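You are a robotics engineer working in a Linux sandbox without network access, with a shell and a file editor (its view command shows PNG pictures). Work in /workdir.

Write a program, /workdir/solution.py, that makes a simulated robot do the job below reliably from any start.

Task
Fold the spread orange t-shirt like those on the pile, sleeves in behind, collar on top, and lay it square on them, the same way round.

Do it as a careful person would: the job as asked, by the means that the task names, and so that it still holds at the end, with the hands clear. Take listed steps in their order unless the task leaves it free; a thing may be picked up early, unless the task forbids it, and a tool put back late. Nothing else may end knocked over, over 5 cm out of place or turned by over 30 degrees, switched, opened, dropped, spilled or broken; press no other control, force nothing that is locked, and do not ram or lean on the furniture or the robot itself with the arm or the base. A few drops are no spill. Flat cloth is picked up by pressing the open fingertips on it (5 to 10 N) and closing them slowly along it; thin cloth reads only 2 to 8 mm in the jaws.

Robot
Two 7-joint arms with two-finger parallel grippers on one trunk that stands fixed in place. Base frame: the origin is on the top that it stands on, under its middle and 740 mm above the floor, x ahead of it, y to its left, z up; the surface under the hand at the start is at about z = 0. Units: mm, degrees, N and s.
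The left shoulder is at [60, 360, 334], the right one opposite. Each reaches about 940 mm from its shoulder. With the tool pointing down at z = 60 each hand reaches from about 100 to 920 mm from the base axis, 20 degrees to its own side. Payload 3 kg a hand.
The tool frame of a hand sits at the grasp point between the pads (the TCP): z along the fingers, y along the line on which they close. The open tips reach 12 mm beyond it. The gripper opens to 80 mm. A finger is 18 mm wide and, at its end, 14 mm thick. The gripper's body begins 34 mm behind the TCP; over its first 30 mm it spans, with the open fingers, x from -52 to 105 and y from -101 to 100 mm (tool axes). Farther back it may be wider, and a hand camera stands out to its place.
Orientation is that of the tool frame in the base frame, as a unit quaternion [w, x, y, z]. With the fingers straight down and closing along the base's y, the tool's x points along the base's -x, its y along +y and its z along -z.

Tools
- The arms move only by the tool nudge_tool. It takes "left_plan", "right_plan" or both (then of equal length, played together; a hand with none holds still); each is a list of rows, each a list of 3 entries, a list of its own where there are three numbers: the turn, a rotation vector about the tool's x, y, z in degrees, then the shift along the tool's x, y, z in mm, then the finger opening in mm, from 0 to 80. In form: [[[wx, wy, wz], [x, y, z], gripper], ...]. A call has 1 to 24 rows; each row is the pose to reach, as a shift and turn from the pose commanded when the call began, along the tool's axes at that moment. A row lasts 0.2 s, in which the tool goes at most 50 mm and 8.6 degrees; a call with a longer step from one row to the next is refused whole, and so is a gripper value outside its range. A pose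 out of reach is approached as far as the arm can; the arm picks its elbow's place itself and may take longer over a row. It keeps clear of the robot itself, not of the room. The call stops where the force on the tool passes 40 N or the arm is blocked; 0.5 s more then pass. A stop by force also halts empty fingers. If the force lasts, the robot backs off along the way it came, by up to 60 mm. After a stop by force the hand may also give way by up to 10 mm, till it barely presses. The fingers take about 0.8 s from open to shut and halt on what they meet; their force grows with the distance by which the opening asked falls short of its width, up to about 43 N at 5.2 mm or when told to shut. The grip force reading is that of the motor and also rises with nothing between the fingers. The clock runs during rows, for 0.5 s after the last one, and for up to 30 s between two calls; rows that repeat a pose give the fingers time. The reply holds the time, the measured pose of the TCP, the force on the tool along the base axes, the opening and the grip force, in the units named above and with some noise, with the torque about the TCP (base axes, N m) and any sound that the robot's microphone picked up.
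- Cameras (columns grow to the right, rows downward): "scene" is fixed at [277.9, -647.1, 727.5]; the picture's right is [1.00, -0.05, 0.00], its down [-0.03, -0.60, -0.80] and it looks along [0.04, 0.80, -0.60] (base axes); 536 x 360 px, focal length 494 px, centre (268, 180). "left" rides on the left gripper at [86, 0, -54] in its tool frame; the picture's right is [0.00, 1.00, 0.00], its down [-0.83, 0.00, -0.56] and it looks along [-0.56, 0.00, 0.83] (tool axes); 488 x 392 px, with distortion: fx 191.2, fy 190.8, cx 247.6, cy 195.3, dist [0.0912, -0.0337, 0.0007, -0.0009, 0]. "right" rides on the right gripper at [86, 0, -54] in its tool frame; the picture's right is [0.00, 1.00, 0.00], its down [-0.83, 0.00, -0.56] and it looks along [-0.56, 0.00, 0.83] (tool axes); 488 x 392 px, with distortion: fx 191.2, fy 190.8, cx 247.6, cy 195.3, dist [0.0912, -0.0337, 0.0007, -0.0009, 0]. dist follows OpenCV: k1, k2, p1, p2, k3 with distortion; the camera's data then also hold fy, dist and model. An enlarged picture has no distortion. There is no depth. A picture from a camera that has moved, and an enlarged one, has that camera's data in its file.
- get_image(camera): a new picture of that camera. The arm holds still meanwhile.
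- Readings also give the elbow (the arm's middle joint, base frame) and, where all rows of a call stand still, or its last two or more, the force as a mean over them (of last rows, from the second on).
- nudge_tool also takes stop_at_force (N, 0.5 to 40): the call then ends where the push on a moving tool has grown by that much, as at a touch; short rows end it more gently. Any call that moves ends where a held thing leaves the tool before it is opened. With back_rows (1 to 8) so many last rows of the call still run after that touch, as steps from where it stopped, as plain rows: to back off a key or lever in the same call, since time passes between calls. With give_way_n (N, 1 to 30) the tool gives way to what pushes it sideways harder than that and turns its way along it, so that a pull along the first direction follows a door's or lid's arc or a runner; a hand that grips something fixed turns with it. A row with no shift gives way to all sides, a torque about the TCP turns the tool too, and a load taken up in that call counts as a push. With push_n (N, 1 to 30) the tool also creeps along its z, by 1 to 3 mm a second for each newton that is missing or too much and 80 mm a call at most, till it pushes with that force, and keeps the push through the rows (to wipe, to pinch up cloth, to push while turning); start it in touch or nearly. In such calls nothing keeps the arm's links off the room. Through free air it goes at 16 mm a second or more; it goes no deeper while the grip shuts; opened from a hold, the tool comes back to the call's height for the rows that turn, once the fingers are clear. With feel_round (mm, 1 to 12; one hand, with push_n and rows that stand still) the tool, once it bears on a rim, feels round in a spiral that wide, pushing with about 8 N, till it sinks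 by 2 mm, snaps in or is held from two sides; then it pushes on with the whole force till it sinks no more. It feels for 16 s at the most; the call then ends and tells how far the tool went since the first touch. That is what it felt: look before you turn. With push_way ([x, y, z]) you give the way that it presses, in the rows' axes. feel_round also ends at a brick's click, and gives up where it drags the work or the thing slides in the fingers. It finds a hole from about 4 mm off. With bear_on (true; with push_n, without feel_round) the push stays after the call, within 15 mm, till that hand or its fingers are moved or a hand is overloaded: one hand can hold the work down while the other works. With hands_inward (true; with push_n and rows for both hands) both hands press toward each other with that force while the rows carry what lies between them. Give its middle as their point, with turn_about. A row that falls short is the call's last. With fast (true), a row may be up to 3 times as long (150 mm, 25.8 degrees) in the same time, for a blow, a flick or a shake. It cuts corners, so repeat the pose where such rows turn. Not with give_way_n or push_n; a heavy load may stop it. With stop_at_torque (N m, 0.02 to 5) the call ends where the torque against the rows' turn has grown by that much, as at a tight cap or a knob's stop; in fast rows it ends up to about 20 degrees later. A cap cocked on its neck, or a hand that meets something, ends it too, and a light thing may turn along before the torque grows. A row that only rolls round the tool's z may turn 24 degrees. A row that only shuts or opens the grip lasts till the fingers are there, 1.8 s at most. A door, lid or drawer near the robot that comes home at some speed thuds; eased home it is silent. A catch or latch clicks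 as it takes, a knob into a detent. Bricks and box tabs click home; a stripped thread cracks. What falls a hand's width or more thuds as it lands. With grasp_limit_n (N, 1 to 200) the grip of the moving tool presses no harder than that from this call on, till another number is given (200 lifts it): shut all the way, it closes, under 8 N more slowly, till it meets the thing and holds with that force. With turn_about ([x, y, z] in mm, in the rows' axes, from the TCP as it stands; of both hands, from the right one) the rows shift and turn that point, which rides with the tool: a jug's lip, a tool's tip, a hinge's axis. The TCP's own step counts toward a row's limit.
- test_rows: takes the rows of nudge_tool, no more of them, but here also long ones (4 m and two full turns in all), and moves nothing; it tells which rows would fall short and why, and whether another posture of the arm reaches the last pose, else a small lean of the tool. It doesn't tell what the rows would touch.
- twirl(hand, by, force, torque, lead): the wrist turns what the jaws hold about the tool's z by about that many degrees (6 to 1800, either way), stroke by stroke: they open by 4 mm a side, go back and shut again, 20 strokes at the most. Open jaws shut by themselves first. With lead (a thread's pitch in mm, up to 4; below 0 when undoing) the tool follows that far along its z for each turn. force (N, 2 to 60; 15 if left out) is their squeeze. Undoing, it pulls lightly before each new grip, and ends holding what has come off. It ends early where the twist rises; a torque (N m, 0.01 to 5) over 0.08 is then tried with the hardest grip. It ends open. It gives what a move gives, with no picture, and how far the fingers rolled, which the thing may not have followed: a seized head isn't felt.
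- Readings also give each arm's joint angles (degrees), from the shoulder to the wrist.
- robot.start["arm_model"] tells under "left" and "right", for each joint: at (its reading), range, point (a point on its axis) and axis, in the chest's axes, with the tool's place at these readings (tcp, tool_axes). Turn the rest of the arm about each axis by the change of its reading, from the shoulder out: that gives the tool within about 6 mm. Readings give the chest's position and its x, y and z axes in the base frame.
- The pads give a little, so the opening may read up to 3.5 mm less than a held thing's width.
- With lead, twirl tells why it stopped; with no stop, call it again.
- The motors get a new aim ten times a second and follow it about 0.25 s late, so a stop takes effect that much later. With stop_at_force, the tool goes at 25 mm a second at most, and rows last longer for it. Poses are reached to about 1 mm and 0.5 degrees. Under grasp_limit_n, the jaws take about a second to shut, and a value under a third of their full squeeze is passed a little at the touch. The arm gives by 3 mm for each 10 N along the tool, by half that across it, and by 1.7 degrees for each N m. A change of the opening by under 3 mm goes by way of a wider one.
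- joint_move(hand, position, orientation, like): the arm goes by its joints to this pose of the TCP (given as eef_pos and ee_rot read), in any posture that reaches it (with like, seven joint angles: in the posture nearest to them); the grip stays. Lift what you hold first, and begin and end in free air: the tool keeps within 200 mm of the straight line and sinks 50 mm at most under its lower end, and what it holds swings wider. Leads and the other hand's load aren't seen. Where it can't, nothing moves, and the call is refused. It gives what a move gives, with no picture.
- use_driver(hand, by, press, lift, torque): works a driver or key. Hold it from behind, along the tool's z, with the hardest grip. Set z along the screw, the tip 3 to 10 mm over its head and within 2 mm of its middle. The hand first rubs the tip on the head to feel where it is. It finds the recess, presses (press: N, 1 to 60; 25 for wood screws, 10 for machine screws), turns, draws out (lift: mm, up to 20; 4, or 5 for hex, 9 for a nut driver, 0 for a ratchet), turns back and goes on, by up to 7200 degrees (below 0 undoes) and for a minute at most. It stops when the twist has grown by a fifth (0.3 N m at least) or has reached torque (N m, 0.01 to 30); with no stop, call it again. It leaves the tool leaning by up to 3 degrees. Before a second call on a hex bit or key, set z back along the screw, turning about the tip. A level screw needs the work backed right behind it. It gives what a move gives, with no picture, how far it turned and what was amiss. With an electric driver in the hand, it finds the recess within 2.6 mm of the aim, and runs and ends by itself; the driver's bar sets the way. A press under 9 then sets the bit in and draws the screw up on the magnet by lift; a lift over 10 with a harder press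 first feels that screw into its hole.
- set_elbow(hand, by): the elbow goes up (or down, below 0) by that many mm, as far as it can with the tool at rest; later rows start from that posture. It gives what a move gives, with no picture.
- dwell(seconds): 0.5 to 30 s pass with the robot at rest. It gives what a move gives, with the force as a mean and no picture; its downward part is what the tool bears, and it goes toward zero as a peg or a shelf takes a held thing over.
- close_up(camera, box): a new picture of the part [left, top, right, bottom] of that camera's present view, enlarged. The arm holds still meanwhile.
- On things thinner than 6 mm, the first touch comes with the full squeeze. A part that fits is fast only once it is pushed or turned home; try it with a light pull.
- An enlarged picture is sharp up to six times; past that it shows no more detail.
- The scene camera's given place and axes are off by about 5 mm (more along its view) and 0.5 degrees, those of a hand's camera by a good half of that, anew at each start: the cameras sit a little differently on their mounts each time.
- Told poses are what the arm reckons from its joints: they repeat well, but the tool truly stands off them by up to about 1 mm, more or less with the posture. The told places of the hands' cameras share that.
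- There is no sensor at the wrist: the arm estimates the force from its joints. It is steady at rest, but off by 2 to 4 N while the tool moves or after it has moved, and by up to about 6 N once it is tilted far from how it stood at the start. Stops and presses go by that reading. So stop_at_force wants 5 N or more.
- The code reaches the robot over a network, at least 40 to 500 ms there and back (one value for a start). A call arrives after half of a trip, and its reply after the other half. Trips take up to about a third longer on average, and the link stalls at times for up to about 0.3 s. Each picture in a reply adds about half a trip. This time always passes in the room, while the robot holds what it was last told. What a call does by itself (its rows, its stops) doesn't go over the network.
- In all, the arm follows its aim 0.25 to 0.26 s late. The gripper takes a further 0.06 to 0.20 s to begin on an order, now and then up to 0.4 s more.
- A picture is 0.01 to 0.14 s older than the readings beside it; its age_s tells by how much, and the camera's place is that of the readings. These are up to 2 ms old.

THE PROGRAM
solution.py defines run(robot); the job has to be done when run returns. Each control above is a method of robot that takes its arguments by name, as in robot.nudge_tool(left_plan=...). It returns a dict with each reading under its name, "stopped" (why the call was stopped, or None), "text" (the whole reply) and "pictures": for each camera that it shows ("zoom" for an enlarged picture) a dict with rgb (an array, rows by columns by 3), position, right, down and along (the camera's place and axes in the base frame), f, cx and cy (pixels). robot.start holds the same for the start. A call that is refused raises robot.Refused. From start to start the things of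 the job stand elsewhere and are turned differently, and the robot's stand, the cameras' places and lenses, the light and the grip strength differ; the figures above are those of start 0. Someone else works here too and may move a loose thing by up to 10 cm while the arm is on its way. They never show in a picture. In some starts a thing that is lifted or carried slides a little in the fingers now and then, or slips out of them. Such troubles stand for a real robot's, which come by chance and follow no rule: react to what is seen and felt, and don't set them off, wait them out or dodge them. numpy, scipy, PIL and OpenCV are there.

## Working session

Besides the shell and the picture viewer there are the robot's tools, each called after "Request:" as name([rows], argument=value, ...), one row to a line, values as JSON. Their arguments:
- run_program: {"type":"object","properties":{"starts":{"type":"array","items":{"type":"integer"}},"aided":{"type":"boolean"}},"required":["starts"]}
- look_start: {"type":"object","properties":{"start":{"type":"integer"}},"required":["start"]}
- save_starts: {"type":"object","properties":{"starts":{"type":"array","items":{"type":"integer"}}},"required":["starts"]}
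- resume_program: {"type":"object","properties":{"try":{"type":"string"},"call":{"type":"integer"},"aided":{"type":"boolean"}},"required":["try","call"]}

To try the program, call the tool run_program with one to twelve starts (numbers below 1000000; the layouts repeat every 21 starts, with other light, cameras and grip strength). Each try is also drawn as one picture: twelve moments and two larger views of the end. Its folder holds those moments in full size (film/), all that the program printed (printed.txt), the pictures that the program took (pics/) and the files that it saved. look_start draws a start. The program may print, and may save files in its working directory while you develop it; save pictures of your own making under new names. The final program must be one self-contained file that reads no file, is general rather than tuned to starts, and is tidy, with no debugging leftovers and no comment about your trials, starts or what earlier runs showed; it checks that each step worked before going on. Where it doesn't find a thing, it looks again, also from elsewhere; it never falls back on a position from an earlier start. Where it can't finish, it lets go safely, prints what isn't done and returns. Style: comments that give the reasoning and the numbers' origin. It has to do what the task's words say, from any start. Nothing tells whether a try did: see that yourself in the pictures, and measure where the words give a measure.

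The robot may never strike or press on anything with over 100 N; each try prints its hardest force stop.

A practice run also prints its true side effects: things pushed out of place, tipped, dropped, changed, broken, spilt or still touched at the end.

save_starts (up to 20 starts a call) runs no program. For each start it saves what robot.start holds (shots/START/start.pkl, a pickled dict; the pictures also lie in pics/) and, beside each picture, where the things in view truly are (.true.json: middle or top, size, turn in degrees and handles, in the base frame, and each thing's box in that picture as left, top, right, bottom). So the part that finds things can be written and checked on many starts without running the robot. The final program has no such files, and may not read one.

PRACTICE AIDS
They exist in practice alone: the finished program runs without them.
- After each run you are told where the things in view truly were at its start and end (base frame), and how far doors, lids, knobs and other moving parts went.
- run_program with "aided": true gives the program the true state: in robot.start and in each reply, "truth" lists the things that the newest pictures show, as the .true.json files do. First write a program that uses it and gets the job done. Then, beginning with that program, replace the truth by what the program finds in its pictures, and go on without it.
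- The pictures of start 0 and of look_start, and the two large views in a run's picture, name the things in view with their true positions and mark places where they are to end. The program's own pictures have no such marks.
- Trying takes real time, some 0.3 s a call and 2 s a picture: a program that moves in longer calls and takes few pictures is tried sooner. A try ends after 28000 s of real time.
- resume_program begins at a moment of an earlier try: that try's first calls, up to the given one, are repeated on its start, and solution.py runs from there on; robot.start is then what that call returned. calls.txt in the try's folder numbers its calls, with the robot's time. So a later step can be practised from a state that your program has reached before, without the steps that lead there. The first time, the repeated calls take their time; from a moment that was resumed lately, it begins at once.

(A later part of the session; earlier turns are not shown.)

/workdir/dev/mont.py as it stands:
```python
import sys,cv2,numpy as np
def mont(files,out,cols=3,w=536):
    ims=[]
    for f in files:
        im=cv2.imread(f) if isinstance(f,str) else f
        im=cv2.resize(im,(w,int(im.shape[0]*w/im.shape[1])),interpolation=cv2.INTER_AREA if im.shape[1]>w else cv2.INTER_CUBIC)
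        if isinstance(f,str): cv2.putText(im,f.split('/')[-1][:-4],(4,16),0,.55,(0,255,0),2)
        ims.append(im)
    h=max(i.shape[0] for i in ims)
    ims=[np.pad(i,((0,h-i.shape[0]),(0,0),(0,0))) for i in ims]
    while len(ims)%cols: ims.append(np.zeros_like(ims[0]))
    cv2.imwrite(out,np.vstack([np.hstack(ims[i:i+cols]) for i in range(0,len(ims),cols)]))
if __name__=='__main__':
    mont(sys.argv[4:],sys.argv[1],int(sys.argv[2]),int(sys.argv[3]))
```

```bash
cd /workdir && python3 dev/strips.py runs/049_start40* runs/048_start40* ; cat runs/049_start4020/calls.txt | cut -c1-170
```

```text
4012 half: hem [ 130. -165.] yaw 0.4 w [267. 269. 270.] logo 92 | strip w [198. 197. 194. 196.] yaw 0.4 len 494 | strip w [204. 197. 195. 199.] yaw -89.9 len 493
4013 half: hem [ 132. -163.] yaw 0.2 w [267. 269. 270.] logo 92 | strip w [202. 199. 196. 199.] yaw 0.6 len 493 | strip w [206. 198. 196. 200.] yaw -90.0 len 493
4014 half: hem [ 133. -161.] yaw 0.4 w [267. 270. 270.] logo 91 | strip w [195. 196. 191. 194.] yaw 1.1 len 495 | strip w [195. 195. 192. 196.] yaw -89.7 len 495
4015 half: hem [ 139. -164.] yaw -0.0 w [267. 270. 272.] logo 92 | strip w [198. 199. 197. 197.] yaw 0.0 len 497 | strip w [197. 196. 197. 202.] yaw -89.4 len 497
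4016 half: hem [ 124. -155.] yaw 0.0 w [270. 268. 269.] logo 94 | strip w [194. 192. 188. 192.] yaw 0.6 len 490 | strip w [195. 192. 189. 194.] yaw -89.7 len 488
4017 half: hem [ 128. -160.] yaw 1.2 w [266. 267. 267.] logo 92 | strip w [197. 193. 189. 193.] yaw 1.6 len 487 | strip w [199. 193. 190. 195.] yaw -89.5 len 490
4018 half: hem [ 126. -156.] yaw -0.6 w [266. 269. 275.] logo 99 | strip w [197. 201. 198. 199.] yaw -0.1 len 494 | strip w [201. 201. 197. 201.] yaw -89.9 len 494
4019 half: hem [ 135. -157.] yaw -0.6 w [268. 269. 270.] logo 92 | strip w [207. 202. 197. 192.] yaw -0.7 len 495 | strip w [208. 202. 198. 196.] yaw -89.7 len 495
4020 half: hem [ 134. -162.] yaw -0.6 w [270. 273. 274.] logo 99 | strip w [192. 199. 195. 184.] yaw -0.4 len 488 | strip w [189. 195. 193. 188.] yaw -88.5 len 486
4000 half: hem [ 129. -160.] yaw -0.0 w [271. 273. 273.] logo 97 | strip w [200. 197. 194. 193.] yaw 0.4 len 495 | strip w [205. 197. 193. 196.] yaw -89.5 len 490
4001 half: hem [ 128. -155.] yaw -0.0 w [269. 269. 268.] logo 90 | strip w [195. 194. 192. 195.] yaw 0.3 len 488 | strip w [196. 193. 192. 197.] yaw -89.6 len 490
4002 half: hem [ 121. -150.] yaw -0.5 w [269. 270. 272.] logo 93 | strip w [206. 195. 190. 194.] yaw -0.2 len 497 | strip w [207. 195. 190. 195.] yaw -89.7 len 499
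4003 half: hem [ 128. -154.] yaw -0.0 w [266. 266. 267.] logo 92 | strip w [201. 198. 195. 197.] yaw 0.6 len 488 | strip w [203. 197. 195. 202.] yaw -89.4 len 490
4004 half: hem [ 129. -157.] yaw 0.4 w [268. 268. 269.] logo 93 | strip w [208. 200. 195. 197.] yaw 0.1 len 488 | strip w [207. 199. 196. 200.] yaw -89.7 len 490
4005 half: hem [ 130. -160.] yaw -0.0 w [272. 272. 273.] logo 98 | strip w [197. 195. 191. 190.] yaw 0.3 len 488 | strip w [197. 195. 190. 190.] yaw -89.6 len 489
4006 half: hem [ 133. -151.] yaw -0.7 w [268. 267. 268.] logo 91 | strip w [207. 203. 199. 198.] yaw -1.2 len 492 | strip w [209. 202. 199. 202.] yaw -89.4 len 493
4007 half: hem [ 127. -162.] yaw 1.0 w [263. 265. 264.] logo 89 | strip w [201. 192. 186. 188.] yaw 1.6 len 483 | strip w [204. 193. 190. 194.] yaw -89.8 len 486
4008 half: hem [ 130. -158.] yaw -0.0 w [267. 268. 269.] logo 91 | strip w [191. 191. 189. 192.] yaw -0.4 len 488 | strip w [193. 191. 190. 195.] yaw -89.8 len 490
4009 half: hem [ 131. -162.] yaw -0.0 w [268. 270. 270.] logo 92 | strip w [200. 197. 194. 197.] yaw 0.0 len 493 | strip w [205. 197. 192. 198.] yaw -89.8 len 494
4010 half: hem [ 130. -167.] yaw -0.5 w [268. 272. 275.] logo 99 | strip w [209. 208. 201. 198.] yaw -0.6 len 495 | strip w [209. 206. 201. 204.] yaw -89.4 len 495
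4011 half: hem [ 128. -151.] yaw -0.5 w [263. 265. 266.] logo 91 | strip w [202. 205. 201. 196.] yaw -1.0 len 490 | strip w [206. 203. 201. 200.] yaw -89.6 len 492
1 2.4 s nudge_tool
2 2.5 s get_image
3 8.1 s nudge_tool
4 8.2 s get_image
5 13.7 s nudge_tool
6 13.8 s get_image
7 15.2 s nudge_tool
8 15.3 s get_image
9 17.8 s nudge_tool
10 17.9 s get_image
11 22.0 s nudge_tool
12 22.2 s get_image
13 27.7 s nudge_tool
14 27.9 s get_image
15 31.2 s nudge_tool
16 31.3 s get_image
17 33.7 s nudge_tool
18 33.9 s get_image
19 36.8 s nudge_tool
20 36.9 s get_image
21 38.3 s nudge_tool
22 39.5 s nudge_tool
23 42.2 s nudge_tool
24 43.3 s nudge_tool
25 46.5 s nudge_tool
26 46.6 s get_image
27 50.2 s nudge_tool
28 50.3 s get_image
29 51.7 s nudge_tool
30 52.9 s nudge_tool
31 58.5 s nudge_tool
32 61.3 s nudge_tool
33 64.9 s nudge_tool
34 66.1 s nudge_tool
35 67.2 s nudge_tool
36 70.4 s nudge_tool
37 70.5 s get_image
38 73.7 s nudge_tool
39 73.8 s get_image
40 75.1 s nudge_tool
41 76.9 s nudge_tool
42 82.5 s nudge_tool
43 85.3 s nudge_tool
44 88.9 s nudge_tool
45 90.1 s nudge_tool
46 91.3 s nudge_tool
47 94.3 s nudge_tool
48 94.4 s get_image
49 97.8 s nudge_tool
50 101.0 s nudge_tool
51 101.1 s get_image
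52 102.4 s nudge_tool
53 103.6 s nudge_tool
54 108.4 s nudge_tool
55 109.5 s nudge_tool
56 112.8 s nudge_tool
57 112.9 s get_image
58 115.2 s nudge_tool
59 115.3 s get_image
60 118.9 s nudge_tool
61 122.5 s nudge_tool
62 122.6 s get_image
63 124.2 s nudge_tool
64 125.4 s nudge_tool
65 126.7 s nudge_tool
66 129.5 s nudge_tool
67 132.5 s nudge_tool
68 137.1 s nudge_tool
69 137.2 s get_image
70 137.4 s test_rows
71 137.6 s test_rows
72 137.7 s test_rows
73 137.8 s test_rows
74 139.0 s nudge_tool
75 142.4 s nudge_tool
76 145.6 s nudge_tool
77 147.0 s nudge_tool
78 148.0 s nudge_tool
79 148.1 s test_rows
80 148.3 s test_rows
81 149.5 s nudge_tool
82 150.5 s nudge_tool
83 151.7 s nudge_tool
84 152.7 s nudge_tool
85 153.7 s nudge_tool
86 155.1 s nudge_tool
87 159.6 s nudge_tool
88 159.7 s get_image
89 160.0 s test_rows
90 165.5 s nudge_tool
91 167.5 s nudge_tool
92 168.7 s nudge_tool
93 169.9 s nudge_tool
94 172.0 s nudge_tool
95 174.0 s nudge_tool
96 176.8 s nudge_tool
97 180.1 s nudge_tool
98 180.2 s get_image
```

View /workdir/runs/049_start4020/film.png

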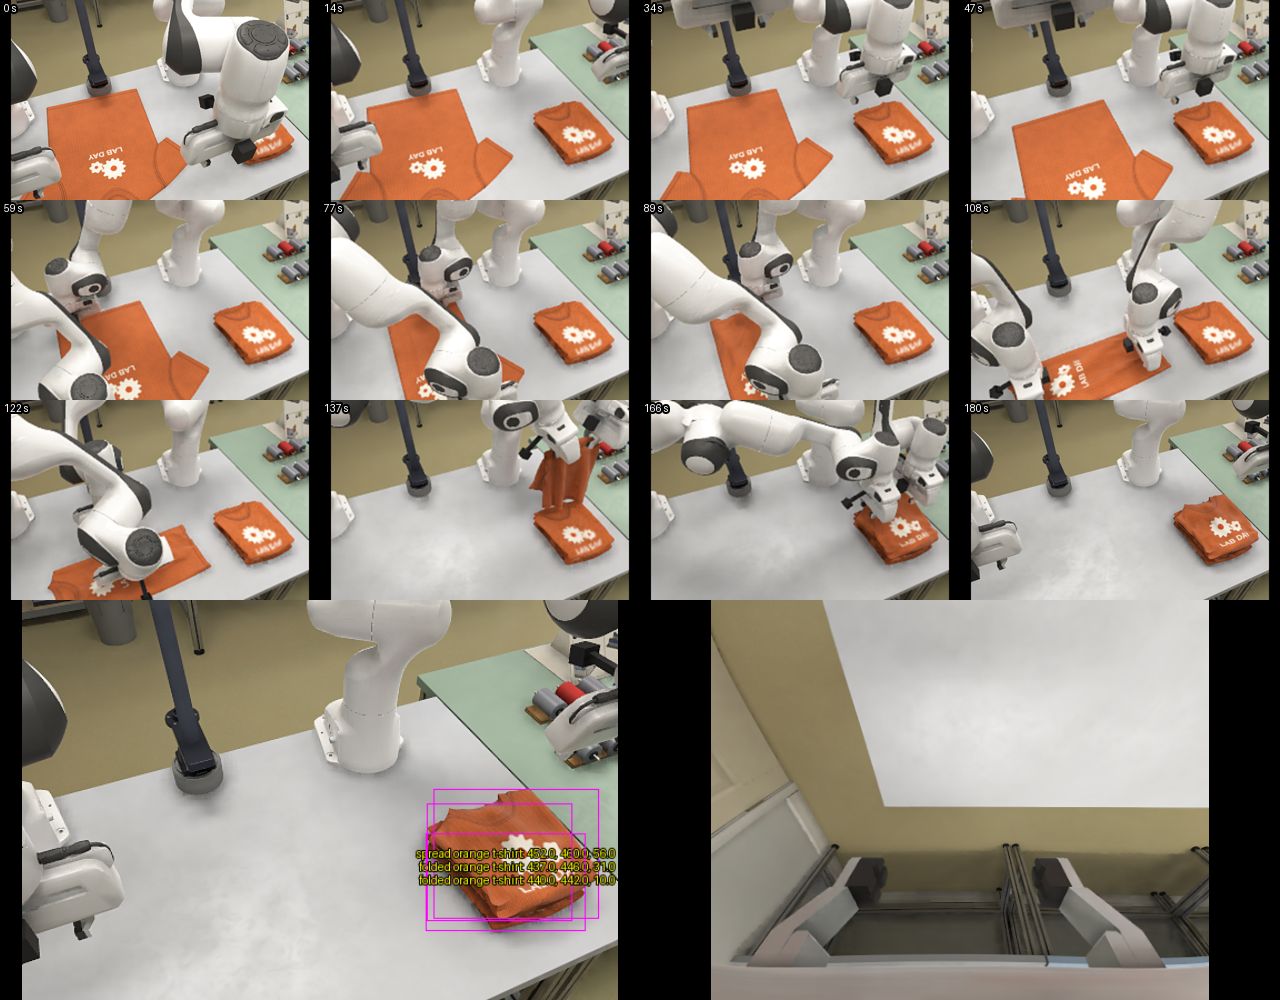

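View /workdir/dev/m.png

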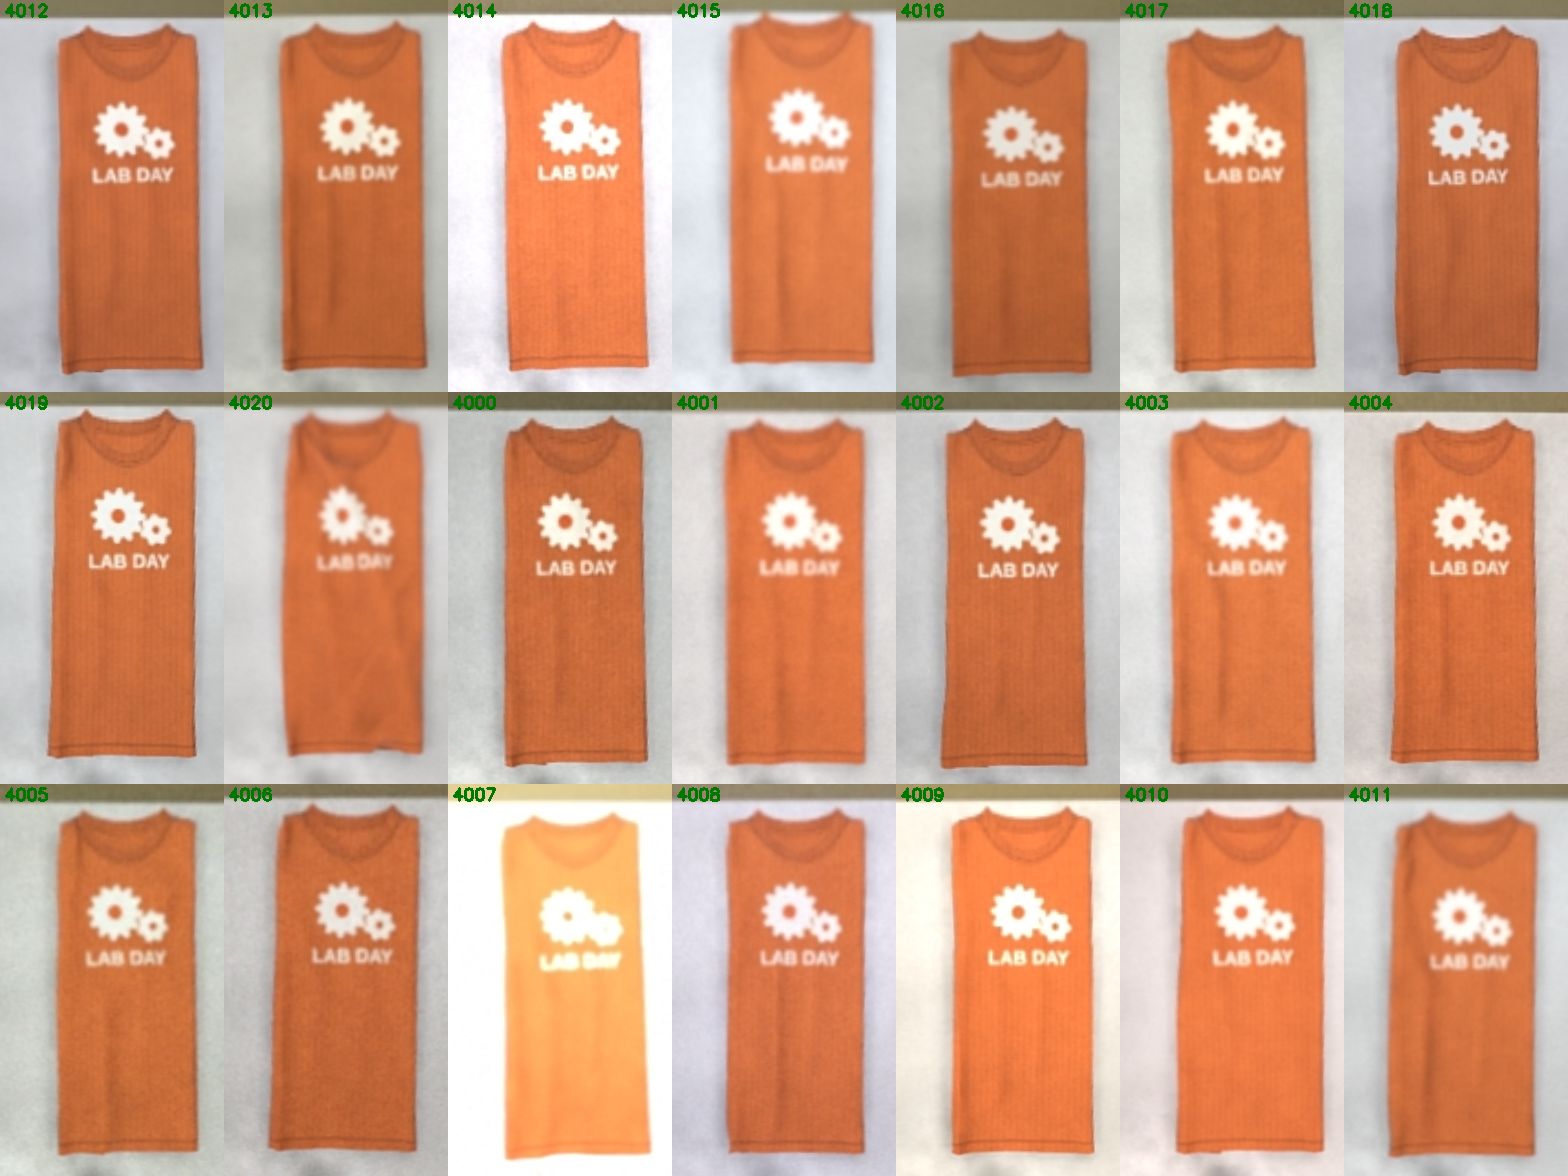

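```bash
cd /workdir && cat dev/geo.py dev/mont.py dev/edges.py dev/fin.py; cat dev/hook.py dev/dbg.py | head -120
```

```text
import json,cv2,numpy as np
def load(path):
    c=json.load(open(path[:-4]+'.json'))
    for k in ('position','right','down','along','dist'):
        if k in c: c[k]=np.array(c[k],float)
    c['rgb']=cv2.imread(path)[:,:,::-1].copy(); return c
def project(c,P):
    d=np.asarray(P,float)-c['position']
    z=d@c['along']; x=(d@c['right'])/z; y=(d@c['down'])/z
    ok=z>1
    if c.get('dist') is not None:
        k1,k2,p1,p2,k3=c['dist']; r2=x*x+y*y; ok=ok&(r2<2.8)
        s=1+k1*r2+k2*r2*r2+k3*r2**3
        x,y=x*s+2*p1*x*y+p2*(r2+2*x*x),y*s+p1*(r2+2*y*y)+2*p2*x*y
    u=c['f']*x+c['cx']; v=c.get('fy',c['f'])*y+c['cy']
    return np.where(ok,u,-99),np.where(ok,v,-99)
def ortho(c,z=2,xr=(-150,750),yr=(-650,650),res=1.0,grid=True):
    xs=np.arange(xr[1],xr[0],-res); ys=np.arange(yr[1],yr[0],-res)
    X,Y=np.meshgrid(xs,ys,indexing='ij')
    u,v=project(c,np.dstack([X,Y,np.full_like(X,z,dtype=float)]))
    im=cv2.remap(c['rgb'],(u-.5).astype('f4'),(v-.5).astype('f4'),cv2.INTER_LINEAR)[:,:,::-1].copy()
    if grid:
        o=im.copy()
        for x in range(-200,900,100):
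            r=int((xr[1]-x)/res); cv2.line(o,(0,r),(5000,r),(255,0,0),1); cv2.putText(im,str(x),(2,r-2),0,.45,(255,0,0),1);cv2.putText(o,str(x),(2,r-2),0,.45,(255,0,0),1)
        for y in range(-700,800,100):
            r=int((yr[1]-y)/res); cv2.line(o,(r,0),(r,5000),(255,0,0),1); cv2.putText(im,str(y),(r+2,12),0,.45,(255,0,0),1);cv2.putText(o,str(y),(r+2,12),0,.45,(255,0,0),1)
        im=cv2.addWeighted(im,.65,o,.35,0)
    return im
import sys,cv2,numpy as np
def mont(files,out,cols=3,w=536):
    ims=[]
    for f in files:
        im=cv2.imread(f) if isinstance(f,str) else f
        im=cv2.resize(im,(w,int(im.shape[0]*w/im.shape[1])),interpolation=cv2.INTER_AREA if im.shape[1]>w else cv2.INTER_CUBIC)
        if isinstance(f,str): cv2.putText(im,f.split('/')[-1][:-4],(4,16),0,.55,(0,255,0),2)
        ims.append(im)
    h=max(i.shape[0] for i in ims)
    ims=[np.pad(i,((0,h-i.shape[0]),(0,0),(0,0))) for i in ims]
    while len(ims)%cols: ims.append(np.zeros_like(ims[0]))
    cv2.imwrite(out,np.vstack([np.hstack(ims[i:i+cols]) for i in range(0,len(ims),cols)]))
if __name__=='__main__':
    mont(sys.argv[4:],sys.argv[1],int(sys.argv[2]),int(sys.argv[3]))
import sys,glob,cv2,numpy as np
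sys.path.insert(0,'/workdir/dev')
from geo import *
import main as M
for d in sys.argv[1:]:
    fs=sorted(glob.glob(d+'/pics/*_right.png'))[3:]
    half=strip=None
    for f in fs:
        c=load(f)
        g=M.nearest(c,4,np.array([340,-30.]))
        if g is None or g.logo is None: continue
        yaw=M.near(g.far_end()+180,0)
        _,l=M.Frame(g.logo,yaw).local(g.outline)
        ro,lo=np.array([-l.min(),l.max()])>207/2+50
        if not ro and lo: half=M.Shape(g,yaw,0); hc=c; hg=g
        if not ro and not lo and half is not None: strip=g; sc=c; break
    if strip is None: continue
    a,l=half.frame.local(strip.outline)
    R=[l[abs(a-x)<1.5].min() for x in (30,150,300,420)]; L=[l[abs(a-x)<1.5].max() for x in (30,150,300,420)]
    def logo_w(c,g):
        s,_=M.top_view(c,4); ins=cv2.erode(M.filled(g.outline),np.ones((15,15)))>0
        w=np.argwhere(ins&(s<M.ORANGE))+M.GRID_ORIGIN
        return half.frame.local(w)[1].std()
    print(d[5:],'flap',round(half.l.max()-203),'right',np.round(R).astype(int),'left',np.round(L).astype(int),'logo l',round(half.logo[1]),'->',round(half.frame.local(strip.logo)[1]),'logo width ratio',round(logo_w(sc,strip)/logo_w(hc,hg),3),'a',round(a.min()),round(a.max()-half.length))
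import sys,glob,cv2,numpy as np
sys.path.insert(0,'/workdir/dev')
from geo import *
from mont import mont
def view(f,z,label=''):
    c=load(f); im=ortho(c,z,(277,597),(286,606),res=1/1.2,grid=False)
    # true pile top outline
    fr=np.radians(1); R=np.array([[np.cos(fr),-np.sin(fr)],[np.sin(fr),np.cos(fr)]])
    P=np.array([[-122,-107.5],[122,-107.5],[122,107.5],[-122,107.5]])@R.T+(437,446)
    q=np.c_[(606-P[:,1])*1.2,(597-P[:,0])*1.2].astype(np.int32)
    cv2.polylines(im,[q],True,(255,0,0),1)
    im=cv2.rotate(im,cv2.ROTATE_180)
    cv2.putText(im,label,(4,16),0,.55,(0,120,0),2)
    return im
if __name__=='__main__':
    ims=[]
    for d in sys.argv[2:]:
        f=sorted(glob.glob(d+'/pics/*_zoom.png'))[:1]
        if not f: f=sorted(glob.glob(d+'/pics/*_left.png'))
        ims.append(view(f[-1],float(sys.argv[1]),d.split('/')[-1]))
    mont(ims,'/workdir/dev/m.png',4 if len(ims)>6 else 3,384)


# ---- development only ----
import time as _time
import builtins as _b
def print(*a,**k):
    with open('log.txt','a') as f: _b.print(*a,file=f)
    if str(a[0]).startswith(('Setback','Not done','VARIANT','# final')): _b.print(*a)
class Spy:
    def __init__(s, robot): s.r = robot; s.start = robot.start; s.Refused = robot.Refused; s.n = 0; s.t0 = _time.time()
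    def __getattr__(s, name):
        f = getattr(s.r, name)
        def g(**k):
            l = f(**k); s.n += 1
            if name == 'nudge_tool':
                print(f"[{s.n}] rows={len(k.get('left_plan') or k.get('right_plan'))} {'P' if 'push_n' in k else ''} t={l['t']} real={_time.time()-s.t0:.0f} {l['stopped'] or ''}",
                      *[f"| {np.round(l[h+'_eef_pos']).astype(int).tolist()} F{l[h+'_contact_force'][2]} w{l[h+'_width']} g{l[h+'_grasp_force']} J{np.round(l[h+'_joint angles']).astype(int).tolist()}" for h in HANDS],
                      *[x for x in l['text'].split('\n') if 'reach' in x or 'sound' in x or 'heard' in x], flush=True)
            elif name in ('get_image', 'close_up'):
                for t in l.get('truth', []):
                    if 'own_corners' in t: print(f'[{s.n}]   truth', k['camera'], *[t[q] for q in ('centre', 'top_z', 'own_corners', 'neck')])
            return l
        return g
_run = run
def run(robot):
    spy = Spy(robot)
    if 'dev_run' in globals(): return dev_run(spy)
    _run(spy)

_drift=drift
def drift(*a,**k):
    r=_drift(*a,**k); print('# drift',r); return r
_Shape=Shape
class Shape(_Shape):
    def __init__(s,*a,**k):
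        super().__init__(*a,**k); print(f'# shape {s.length:.0f} long origin {s.frame.origin.round(1)} yaw {s.frame.yaw:.1f}',s.widths.round()[::3],'logo',s.logo.round())
_lap=Job.look_at_pile
def look_at_pile(self):
    g,o=_lap(self); s=_Shape(g,self.pile.frame.yaw)
    print('# final over',o.round().astype(int).tolist(),'pile',round(self.pile.length),round(np.ptp(self.pile.l)),'yaw',round(s.frame.yaw-self.pile.frame.yaw,1),s.widths.round().astype(int)[::6],'out',round(abs(s.l).max()-np.median(s.widths)/2),'logo',(self.pile.frame.local(g.logo)-self.pile.logo).round(),f'rim {self.pile_rim:.0f}')
    self.robot.close_up(camera='left', box=[150, 10, 350, 240])
    return g,o
Job.look_at_pile=look_at_pile
```

```bash
cd /workdir && cat dev/hook_side.py; echo ------; cat dev/dbg.py; echo -----; cat dev/var.py | head -60; ls runs | tail -40; ls -d runs/*1018*; cat runs/*_start1018/calls.txt | sed -n 25,55p
```

```text
# ---- development only ----
import time as _time
import builtins as _b
def print(*a,**k):
    with open('log.txt','a') as f: _b.print(*a,file=f)
    if str(a[0]).startswith(('Setback','Not done','VARIANT','# final')): _b.print(*a)
class Spy:
    def __init__(s, robot): s.r = robot; s.start = robot.start; s.Refused = robot.Refused; s.n = 0; s.t0 = _time.time()
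    def __getattr__(s, name):
        f = getattr(s.r, name)
        def g(**k):
            l = f(**k); s.n += 1
            if name == 'nudge_tool':
                print(f"[{s.n}] rows={len(k.get('left_plan') or k.get('right_plan'))} {'P' if 'push_n' in k else ''} t={l['t']} real={_time.time()-s.t0:.0f} {l['stopped'] or ''}",
                      *[f"| {np.round(l[h+'_eef_pos']).astype(int).tolist()} F{l[h+'_contact_force'][2]} w{l[h+'_width']} g{l[h+'_grasp_force']} J{np.round(l[h+'_joint angles']).astype(int).tolist()}" for h in HANDS],
                      *[x for x in l['text'].split('\n') if 'reach' in x or 'sound' in x or 'heard' in x], flush=True)
            elif name in ('get_image', 'close_up'):
                for t in l.get('truth', []):
                    if 'own_corners' in t: print(f'[{s.n}]   truth', k['camera'], *[t[q] for q in ('centre', 'top_z', 'own_corners', 'neck')])
            return l
        return g
_run = run
def run(robot):
    spy = Spy(robot)
    if 'dev_run' in globals(): return dev_run(spy)
    _run(spy)
    spy.close_up(camera='left', box=[150, 10, 350, 240])
    try:
        A=Arms(spy); A.stay(80); l=A.station()[0]
        A.move([l,pose((437,120),200,90,-20)],[l,pose((437,235),112,90,-33)]); spy.close_up(camera='right', box=[114, 180, 374, 262])
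    except Exception as e: print('side view failed',e)
------

_drift=drift
def drift(*a,**k):
    r=_drift(*a,**k); print('# drift',r); return r
_Shape=Shape
class Shape(_Shape):
    def __init__(s,*a,**k):
        super().__init__(*a,**k); print(f'# shape {s.length:.0f} long origin {s.frame.origin.round(1)} yaw {s.frame.yaw:.1f}',s.widths.round()[::3],'logo',s.logo.round())
_lap=Job.look_at_pile
def look_at_pile(self):
    g,o=_lap(self); s=_Shape(g,self.pile.frame.yaw)
    print('# final over',o.round().astype(int).tolist(),'pile',round(self.pile.length),round(np.ptp(self.pile.l)),'yaw',round(s.frame.yaw-self.pile.frame.yaw,1),s.widths.round().astype(int)[::6],'out',round(abs(s.l).max()-np.median(s.widths)/2),'logo',(self.pile.frame.local(g.logo)-self.pile.logo).round(),f'rim {self.pile_rim:.0f}')
    self.robot.close_up(camera='left', box=[150, 10, 350, 240])
    return g,o
Job.look_at_pile=look_at_pile
-----
HEMS=[(96.5,-28.5),(52.5,-50),(63.5,-43.5),(118,-55.5),(60,-70),(109.5,-52),(51.5,-47),(106.5,-24),(47.5,-20.5),(43.5,-38.5),(84,-25),(35.5,-25),(95.5,-19.5),(71,-44.5),(48.5,-26),(44.5,-69),(117.5,-38.5),(81,-45),(102,-31.5),(62.5,-19),(52,-44.5)]
_run2=run
def run(robot):
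    T=[t for t in robot.start['truth'] if 'own_corners' in t][0]; c=np.array(T['own_corners'])[:2,:2].mean(0)
    lay=int(np.argmin(np.linalg.norm(np.array(HEMS)-c,axis=1)))
    print('VARIANT',lay,VARS.get(lay))
    for k,v in VARS.get(lay,{}).items(): globals()[k]=v
    _run2(robot)
046_start2014
046_start2015
046_start2016
046_start2017
046_start2018
046_start2019
046_start2020
047_start3000
047_start3001
047_start3002
047_start3003
047_start3004
047_start3005
047_start3006
047_start3007
047_start3008
047_start3009
047_start3010
047_start3011
048_start4000
048_start4001
048_start4002
048_start4003
048_start4004
048_start4005
048_start4006
048_start4007
048_start4008
048_start4009
048_start4010
048_start4011
049_start4012
049_start4013
049_start4014
049_start4015
049_start4016
049_start4017
049_start4018
049_start4019
049_start4020
runs/037_start1018
runs/038_start1018
runs/039_start1018
runs/040_start1018
runs/041_start1018
runs/042_start1018
runs/043_start1018
25 50.2 s nudge_tool
26 50.5 s get_image
27 55.1 s nudge_tool
28 55.4 s get_image
29 57.2 s nudge_tool
30 58.6 s nudge_tool
31 61.4 s nudge_tool
32 65.2 s nudge_tool
33 69.0 s nudge_tool
34 70.4 s nudge_tool
35 71.8 s nudge_tool
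36 75.2 s nudge_tool
37 75.5 s get_image
38 79.0 s nudge_tool
39 79.4 s get_image
40 81.0 s nudge_tool
41 82.5 s nudge_tool
42 84.0 s nudge_tool
43 89.8 s nudge_tool
44 92.8 s nudge_tool
45 96.7 s nudge_tool
46 98.1 s nudge_tool
47 99.4 s nudge_tool
48 102.6 s nudge_tool
49 102.9 s get_image
50 106.6 s nudge_tool
51 110.0 s nudge_tool
52 110.3 s get_image
53 112.0 s nudge_tool
54 113.4 s nudge_tool
55 114.9 s nudge_tool
```

```bash
cd /workdir && python3 dev/edges.py runs/049_start40* runs/048_start40* runs/*_start1018; for d in runs/*_start1018; do ls $d; grep -n "^\[" $d/log.txt | sed -n 15,45p | cut -c1-260; done
```

```text
049_start4012 flap 163 right [ 8 11 12 11] left [207 209 206 207] logo l 92 -> 106 logo width ratio 0.998 a -2 -1
049_start4013 flap 163 right [ 6 10 10 12] left [208 209 207 211] logo l 92 -> 102 logo width ratio 0.985 a 1 0
049_start4014 flap 164 right [ 8 11 13 17] left [204 207 205 211] logo l 91 -> 105 logo width ratio 0.996 a 0 1
049_start4015 flap 166 right [ 9 10 10 10] left [207 209 209 210] logo l 92 -> 102 logo width ratio 0.971 a 4 1
049_start4016 flap 163 right [ 9 11 15 14] left [203 204 203 206] logo l 94 -> 107 logo width ratio 1.006 a -1 1
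049_start4017 flap 163 right [14 16 19 18] left [211 210 209 213] logo l 92 -> 108 logo width ratio 0.973 a 6 2
049_start4018 flap 168 right [12 12 13 14] left [209 213 211 215] logo l 99 -> 115 logo width ratio 1.008 a -2 0
049_start4019 flap 164 right [10 13 14 14] left [217 214 211 210] logo l 92 -> 108 logo width ratio 0.997 a 2 1
049_start4020 flap 168 right [11 12 13 16] left [203 210 208 206] logo l 99 -> 112 logo width ratio 0.926 a 6 6
048_start4000 flap 168 right [ 7 10 13 14] left [208 208 207 208] logo l 97 -> 109 logo width ratio 1.007 a -3 1
048_start4001 flap 160 right [11 12 13 13] left [206 206 206 209] logo l 90 -> 104 logo width ratio 0.984 a 1 -2
048_start4002 flap 167 right [10 14 18 17] left [216 210 208 211] logo l 93 -> 110 logo width ratio 0.974 a 0 1
048_start4003 flap 161 right [ 8 10 13 13] left [209 208 209 211] logo l 92 -> 105 logo width ratio 0.978 a 3 1
048_start4004 flap 162 right [11 14 14 14] left [218 213 209 212] logo l 93 -> 106 logo width ratio 0.975 a 4 0
048_start4005 flap 167 right [ 9 12 14 14] left [206 207 206 206] logo l 98 -> 112 logo width ratio 0.999 a 2 3
048_start4006 flap 161 right [10 10 11 10] left [217 213 210 211] logo l 91 -> 102 logo width ratio 0.994 a 2 0
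048_start4007 flap 156 right [ 6 11 15 17] left [207 203 201 205] logo l 89 -> 99 logo width ratio 1.022 a 2 -2
048_start4008 flap 160 right [16 17 16 14] left [207 208 205 209] logo l 91 -> 107 logo width ratio 0.973 a 3 -1
048_start4009 flap 163 right [11 13 14 16] left [211 210 208 211] logo l 92 -> 104 logo width ratio 1.005 a 1 1
048_start4010 flap 171 right [ 8 10 11 12] left [217 217 213 212] logo l 99 -> 112 logo width ratio 1.01 a 1 2
048_start4011 flap 161 right [12 14 14 13] left [215 219 215 211] logo l 91 -> 105 logo width ratio 0.978 a -1 -1
037_start1018 flap 169 right [ 8 14 20 23] left [204 206 208 210] logo l 100 -> 116 logo width ratio 0.93 a 3 4
043_start1018 flap 167 right [14 14 16 17] left [213 214 215 216] logo l 97 -> 115 logo width ratio 1.003 a -3 0
calls.txt
film
film.png
pics
printed.txt
solution.py
calls.txt
film
film.png
pics
printed.txt
solution.py
calls.txt
film
film.png
pics
printed.txt
solution.py
calls.txt
film
film.png
pics
printed.txt
solution.py
calls.txt
film
film.png
pics
printed.txt
solution.py
calls.txt
film
film.png
pics
printed.txt
solution.py
calls.txt
film
film.png
log.txt
pics
printed.txt
solution.py
15:[15] rows=12  t=33.2 real=48  | [502, 447, 342] F-0.1 w80.0 g0.1 J[6, -6, -15, 122, -4, 82, -7] | [480, -260, 280] F1.6 w80.0 g0.1 J[2, -16, 11, 144, 4, 52, 10]
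16:[16]   truth left [343.0, -13.0, 2.0] 8.0 [[75.0, 157.0, 2.0], [93.0, -207.0, 3.0], [483.0, -280.0, 3.0], [456.0, 268.0, 3.0]] [567.0, -2.0, 2.0]
18:[17] rows=8  t=36.1 real=52  | [460, 280, 280] F1.4 w80.0 g0.0 J[13, -21, -2, 149, -1, 52, 12] | [406, -30, 532] F0.5 w80.0 g0.1 J[12, -5, 24, 92, 13, 106, 39]
19:[18]   truth right [343.0, -13.0, 2.0] 8.0 [[75.0, 157.0, 2.0], [93.0, -207.0, 3.0], [483.0, -280.0, 3.0], [456.0, 268.0, 3.0]] [567.0, -2.0, 2.0]
21:[19] rows=11  t=39.7 real=58  | [513, 127, 110] F0.8 w30.4 g0.0 J[21, 16, 6, 135, -3, 29, 32] | [523, -137, 108] F1.7 w30.4 g0.0 J[9, 18, 16, 134, -9, 30, 29]
22:[20]   truth left [343.0, -13.0, 2.0] 8.0 [[75.0, 157.0, 2.0], [93.0, -207.0, 3.0], [483.0, -280.0, 3.0], [456.0, 268.0, 3.0]] [567.0, -2.0, 2.0]
24:[21] rows=3  t=41.7 real=65  | [514, 127, 19] F0.5 w30.4 g0.1 J[24, 30, 2, 133, -3, 17, 32] | [527, -138, 18] F0.4 w30.4 g0.1 J[12, 31, 11, 131, -18, 19, 36]
25:[22] rows=3 P t=43.1 real=88  | [514, 127, 14] F7.3 w30.4 g0.0 J[25, 30, 2, 133, -3, 17, 32] | [527, -137, 15] F6.4 w30.4 g0.0 J[12, 32, 11, 131, -18, 19, 36]
26:[23] rows=5 P t=45.1 real=130  | [566, 98, 15] F5.5 w30.4 g0.0 J[24, 36, 3, 120, -4, 24, 30] | [567, -166, 15] F5.6 w30.4 g0.1 J[8, 34, 11, 126, -17, 21, 32]
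27:[24] rows=2  t=46.3 real=147  | [566, 97, 72] F-1.2 w30.4 g0.1 J[24, 28, 3, 122, -3, 30, 30] | [566, -167, 72] F0.5 w30.4 g0.1 J[6, 26, 14, 128, -13, 27, 30]
28:[25] rows=12  t=49.6 real=150  | [460, 280, 281] F-0.4 w80.0 g0.1 J[13, -21, -2, 148, -1, 52, 12] | [406, -30, 533] F-0.5 w80.0 g0.2 J[11, -5, 26, 92, 13, 106, 39]
29:[26]   truth right [389.0, -33.0, 2.0] 7.0 [[129.0, 150.0, 2.0], [129.0, -215.0, 2.0], [516.0, -307.0, 2.0], [515.0, 241.0, 1.0]] [612.0, -33.0, 2.0]
31:[27] rows=14  t=54.5 real=158  | [147, -129, 109] F0.0 w35.9 g0.1 J[45, 18, 32, 137, -9, 29, 84] | [584, -131, 110] F0.4 w36.3 g0.0 J[5, 25, 18, 122, -13, 35, 32]
32:[28]   truth left [389.0, -33.0, 2.0] 7.0 [[129.0, 150.0, 2.0], [129.0, -215.0, 2.0], [516.0, -307.0, 2.0], [515.0, 241.0, 1.0]] [612.0, -33.0, 2.0]
34:[29] rows=3  t=57.2 real=179  | [146, -129, 16] F0.8 w35.9 g0.0 J[54, 32, 21, 134, -19, 18, 91] | [587, -130, 15] F1.8 w36.3 g0.0 J[10, 38, 13, 119, -18, 26, 36]
35:[30] rows=3 P t=58.6 real=202  | [147, -130, 15] F6.9 w35.9 g0.0 J[54, 32, 21, 134, -20, 18, 91] | [587, -131, 14] F6.0 w36.3 g0.0 J[10, 38, 13, 119, -18, 25, 36]
36:[31] rows=1 P t=60.5 real=241  | [147, -131, 15] F7.4 w3.5 g34.3 J[55, 32, 20, 134, -20, 18, 92] | [587, -130, 14] F5.4 w3.1 g26.4 J[10, 38, 12, 119, -18, 25, 36]
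37:[32] rows=11  t=63.7 real=311  | [146, 37, 193] F-1.9 w3.5 g34.2 J[42, -26, 36, 164, 30, 44, 51] | [588, 34, 192] F0.7 w3.1 g26.7 J[20, 29, 19, 101, -12, 52, 44]
38:[33] rows=15  t=67.5 real=394  | [147, -147, 24] F0.6 w3.5 g34.3 J[51, 33, 24, 131, -22, 22, 94] | [589, -148, 23] F2.1 w3.1 g27.3 J[7, 36, 13, 120, -18, 25, 34]
39:[34] rows=1  t=69.0 real=422  | [147, -148, 24] F0.3 w29.6 g0.1 J[51, 33, 24, 131, -22, 22, 93] | [589, -148, 23] F2.2 w30.0 g0.0 J[7, 36, 13, 120, -18, 25, 34]
40:[35] rows=2  t=70.2 real=439  | [146, -147, 79] F-1.6 w29.6 g0.0 J[47, 25, 30, 133, -16, 27, 90] | [588, -148, 78] F0.8 w30.0 g0.0 J[5, 28, 16, 123, -14, 30, 32]
41:[36] rows=13  t=73.7 real=443  | [461, 279, 282] F-1.5 w79.6 g0.0 J[6, -21, 6, 148, 2, 52, 9] | [405, -31, 532] F0.8 w79.6 g0.0 J[9, -5, 28, 92, 13, 106, 38]
42:[37]   truth right [388.0, -30.0, 4.0] 21.0 [[126.0, 112.0, 2.0], [133.0, -94.0, 2.0], [519.0, 1.0, 1.0], [511.0, 211.0, 2.0]] [610.0, -62.0, 2.0]
44:[38] rows=12  t=77.6 real=450  | [145, 39, 110] F-1.1 w36.7 g0.0 J[37, -7, 42, 166, 27, 22, 53] | [581, 36, 110] F1.9 w35.5 g0.1 J[18, 37, 22, 103, -19, 44, 49]
45:[39]   truth left [388.0, -30.0, 4.0] 21.0 [[126.0, 112.0, 2.0], [133.0, -94.0, 2.0], [519.0, 1.0, 1.0], [511.0, 211.0, 2.0]] [610.0, -62.0, 2.0]
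47:[40] rows=3  t=79.8 real=458  | [146, 38, 16] F0.8 w36.7 g0.0 J[51, 19, 16, 163, -17, 1, 82] | [582, 36, 16] F0.4 w35.5 g0.1 J[21, 48, 17, 100, -22, 36, 51]
48:[41] rows=3 P t=81.2 real=482  | [147, 39, 15] F5.5 w36.7 g0.1 J[52, 19, 15, 163, -17, 1, 83] | [583, 37, 14] F8.0 w35.5 g0.2 J[21, 48, 17, 99, -22, 36, 51]
49:[42] rows=1 P t=83.2 real=530  | [147, 39, 15] F9.9 w3.5 g23.2 J[53, 19, 14, 163, -17, 1, 83] | [583, 37, 14] F6.7 w3.1 g34.5 J[21, 48, 17, 99, -22, 36, 51]
50:[43] rows=11  t=86.3 real=594  | [143, -122, 189] F-1.8 w3.5 g23.9 J[34, 4, 45, 138, 3, 40, 76] | [582, -127, 187] F0.3 w3.1 g34.3 J[1, 16, 23, 122, -9, 44, 30]
51:[44] rows=14  t=89.9 real=674  | [144, 42, 28] F-0.1 w3.5 g23.4 J[48, 16, 19, 164, -18, 2, 84] | [585, 40, 29] F0.9 w3.1 g34.9 J[20, 47, 18, 99, -22, 37, 51]
52:[45] rows=1  t=91.3 real=703  | [144, 42, 27] F-0.4 w30.4 g0.0 J[48, 16, 19, 164, -18, 2, 84] | [585, 40, 29] F1.1 w30.4 g0.0 J[20, 47, 18, 99, -22, 37, 51]grep: runs/037_start1018/log.txt: No such file or directory
grep: runs/038_start1018/log.txt: No such file or directory
grep: runs/039_start1018/log.txt: No such file or directory
grep: runs/040_start1018/log.txt: No such file or directory
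grep: runs/041_start1018/log.txt: No such file or directory
grep: runs/042_start1018/log.txt: No such file or directory
```

```bash
cd /workdir && for i in 038 039 040 041 042; do echo == $i; cat runs/${i}_start1018/printed.txt | cut -c1-300; grep -n -A25 "def dev_run" runs/${i}_start1018/solution.py; done | head -200
```

```text
== 038
t: 92.8
left_eef_pos: [144.1, -130.5, 192.5]
left_ee_rot: [-0.045, 0.0, 0.999, -0.001]
left_contact_force: [-0.5, 1.2, -0.7]
left_torque: [0.07, -0.1, 0.03]
left_width: 2.3
left_grasp_force: 10.9
left_joint angles: [37.7, 5.3, 41.3, 136.4, 2.5, 40.6, 77.1]
left_elbow: [99.0, 261.2, 642.8]
right_eef_pos: [582.4, -132.1, 191.7]
right_ee_rot: [0.0, -0.002, 1.0, -0.001]
right_contact_force: [-0.4, 0.9, 0.3]
right_torque: [-0.17, 0.08, 0.07]
right_width: 3.5
right_grasp_force: 34.9
right_joint angles: [1.4, 15.4, 22.7, 122.0, -8.7, 44.1, 29.4]
right_elbow: [217.0, -324.0, 618.1]
left joints allow a turn about the tool's z of: [330.0, -40.0]
right joints allow a turn about the tool's z of: [90.0, -270.0]
chest position: [-0.1, 0.0, 333.9]
chest axes: [[1.0, -0.0001, 0.0], [0.0001, 1.0, 0.0], [0.0, 0.0, 1.0]]
== 039
t: 96.7
left_eef_pos: [142.6, 36.4, 28.4]
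left_ee_rot: [-0.047, -0.001, 0.999, 0.002]
left_contact_force: [0.7, -1.9, 0.8]
left_torque: [0.38, -0.04, -0.02]
left_width: 2.3
left_grasp_force: 10.9
left_joint angles: [46.8, 16.1, 21.2, 163.6, -14.0, 3.7, 81.4]
left_elbow: [149.0, 222.2, 615.8]
right_eef_pos: [582.9, 35.9, 28.7]
right_ee_rot: [0.002, -0.001, 1.0, 0.002]
right_contact_force: [-1.1, 1.5, 2.7]
right_torque: [-0.24, -0.06, 0.16]
right_width: 3.5
right_grasp_force: 34.9
right_joint angles: [20.5, 46.2, 17.6, 100.2, -21.2, 36.7, 50.1]
right_elbow: [316.0, -238.0, 496.1]
left joints allow a turn about the tool's z of: [330.0, -90.0]
right joints allow a turn about the tool's z of: [110.0, -280.0]
chest position: [-0.1, 0.0, 333.9]
chest axes: [[1.0, 0.0, 0.0], [0.0, 1.0, 0.0], [0.0, 0.0, 1.0]]
== 040
t: 89.8
left_eef_pos: [145.4, 31.7, 14.7]
left_ee_rot: [-0.045, 0.0, 0.999, -0.002]
left_contact_force: [0.6, 4.2, 21.8]
left_torque: [0.25, 0.03, 0.01]
left_width: 2.3
left_grasp_force: 11.1
left_joint angles: [52.6, 19.5, 15.3, 162.0, -14.5, 1.0, 81.6]
left_elbow: [152.0, 204.2, 604.8]
right_eef_pos: [581.5, 33.2, 14.7]
right_ee_rot: [0.002, 0.003, 1.0, 0.0]
right_contact_force: [1.1, 1.6, 7.2]
right_torque: [-0.12, 0.11, 0.03]
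right_width: 3.5
right_grasp_force: 34.9
right_joint angles: [21.0, 47.5, 16.8, 100.0, -21.7, 35.5, 50.8]
right_elbow: [319.0, -235.0, 489.1]
left joints allow a turn about the tool's z of: [330.0, -90.0]
right joints allow a turn about the tool's z of: [110.0, -280.0]
chest position: [-0.1, 0.0, 333.9]
chest axes: [[1.0, 0.0, 0.0001], [0.0, 1.0, 0.0001], [-0.0001, -0.0001, 1.0]]
== 041
[{'name': 'spread orange t-shirt', 'centre': [452.0, 457.0, 56.0], 'corners': [[545.0, 541.0, 68.0], [326.0, 545.0, 50.0], [326.0, 346.0, 41.0], [549.0, 350.0, 62.0]], 'top_z': 84.0, 'own_corners': [[327.0, 401.0, 45.0], [321.0, 535.0, 51.0], [398.0, 423.0, 47.0], [420.0, 479.0, 65.0]], 'lies_open':
[{'name': 'spread orange t-shirt', 'centre': [452.0, 457.0, 56.0], 'corners': [[545.0, 541.0, 68.0], [326.0, 545.0, 50.0], [326.0, 346.0, 41.0], [549.0, 350.0, 62.0]], 'top_z': 84.0, 'own_corners': [[327.0, 401.0, 45.0], [321.0, 535.0, 51.0], [398.0, 423.0, 47.0], [420.0, 479.0, 65.0]], 'lies_open':
== 042
  pressed [538.9, 496.4, 61.3] [-0.2, 1.3, 5.8]
  pressed [539.5, 398.4, 61.6] [0.0, 0.3, 2.7]
  pressed [502.7, 498.0, 64.1] [-0.7, 0.2, 6.2]
  pressed [505.4, 397.4, 61.2] [-0.5, -0.1, 6.0]
pressed [453.0, 457.0, 55.0] 79.0 [[556.0, 540.0, 52.0], [326.0, 546.0, 49.0], [326.0, 346.0, 41.0], [557.0, 349.0, 51.0]] [[327.0, 401.0, 46.0], [321.0, 536.0, 51.0], [398.0, 423.0, 47.0], [420.0, 479.0, 65.0]]
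stroked [527.0, 463.0, 44.0] 86.0 [[599.0, 553.0, 28.0], [345.0, 548.0, 51.0], [332.0, 351.0, 44.0], [622.0, 359.0, 4.0]] [[334.0, 405.0, 51.0], [342.0, 537.0, 51.0], [474.0, 454.0, 62.0], [549.0, 491.0, 66.0]]
```

```bash
cd /workdir && cat runs/049_start4020/pics/0{48,50}_*.json | head -60; python3 - <<'E'
import sys; sys.path.insert(0,'dev')
from mont import mont
import glob
fs=['runs/049_start4020/pics/048_right.png','runs/049_start4020/pics/050_left.png','runs/049_start4020/pics/063_right.png','runs/049_start4020/film/05_77s.png','runs/049_start4020/film/06_89s.png','runs/049_start4020/film/07_108s.png']
mont(fs,'dev/m.png',3,536)
E
```

```text
{"position": [337.9, -28.6, 607.3], "right": [0.0029, 1.0, -0.004], "down": [0.9573, -0.0016, 0.2891], "along": [0.289, -0.0047, -0.9573], "f": 191.2, "cx": 247.6, "cy": 195.3, "fy": 190.8, "dist": [0.0912, -0.0337, 0.0007, -0.0009, 0], "model": "radial", "age_s": 0.026}{"position": [68.5, 31.1, 171.3], "right": [0.0057, 1.0, 0.0054], "down": [0.8723, -0.0077, 0.489], "along": [0.489, 0.002, -0.8723], "f": 191.2, "cx": 247.6, "cy": 195.3, "fy": 190.8, "dist": [0.0912, -0.0337, 0.0007, -0.0009, 0], "model": "radial", "age_s": 0.039}
```

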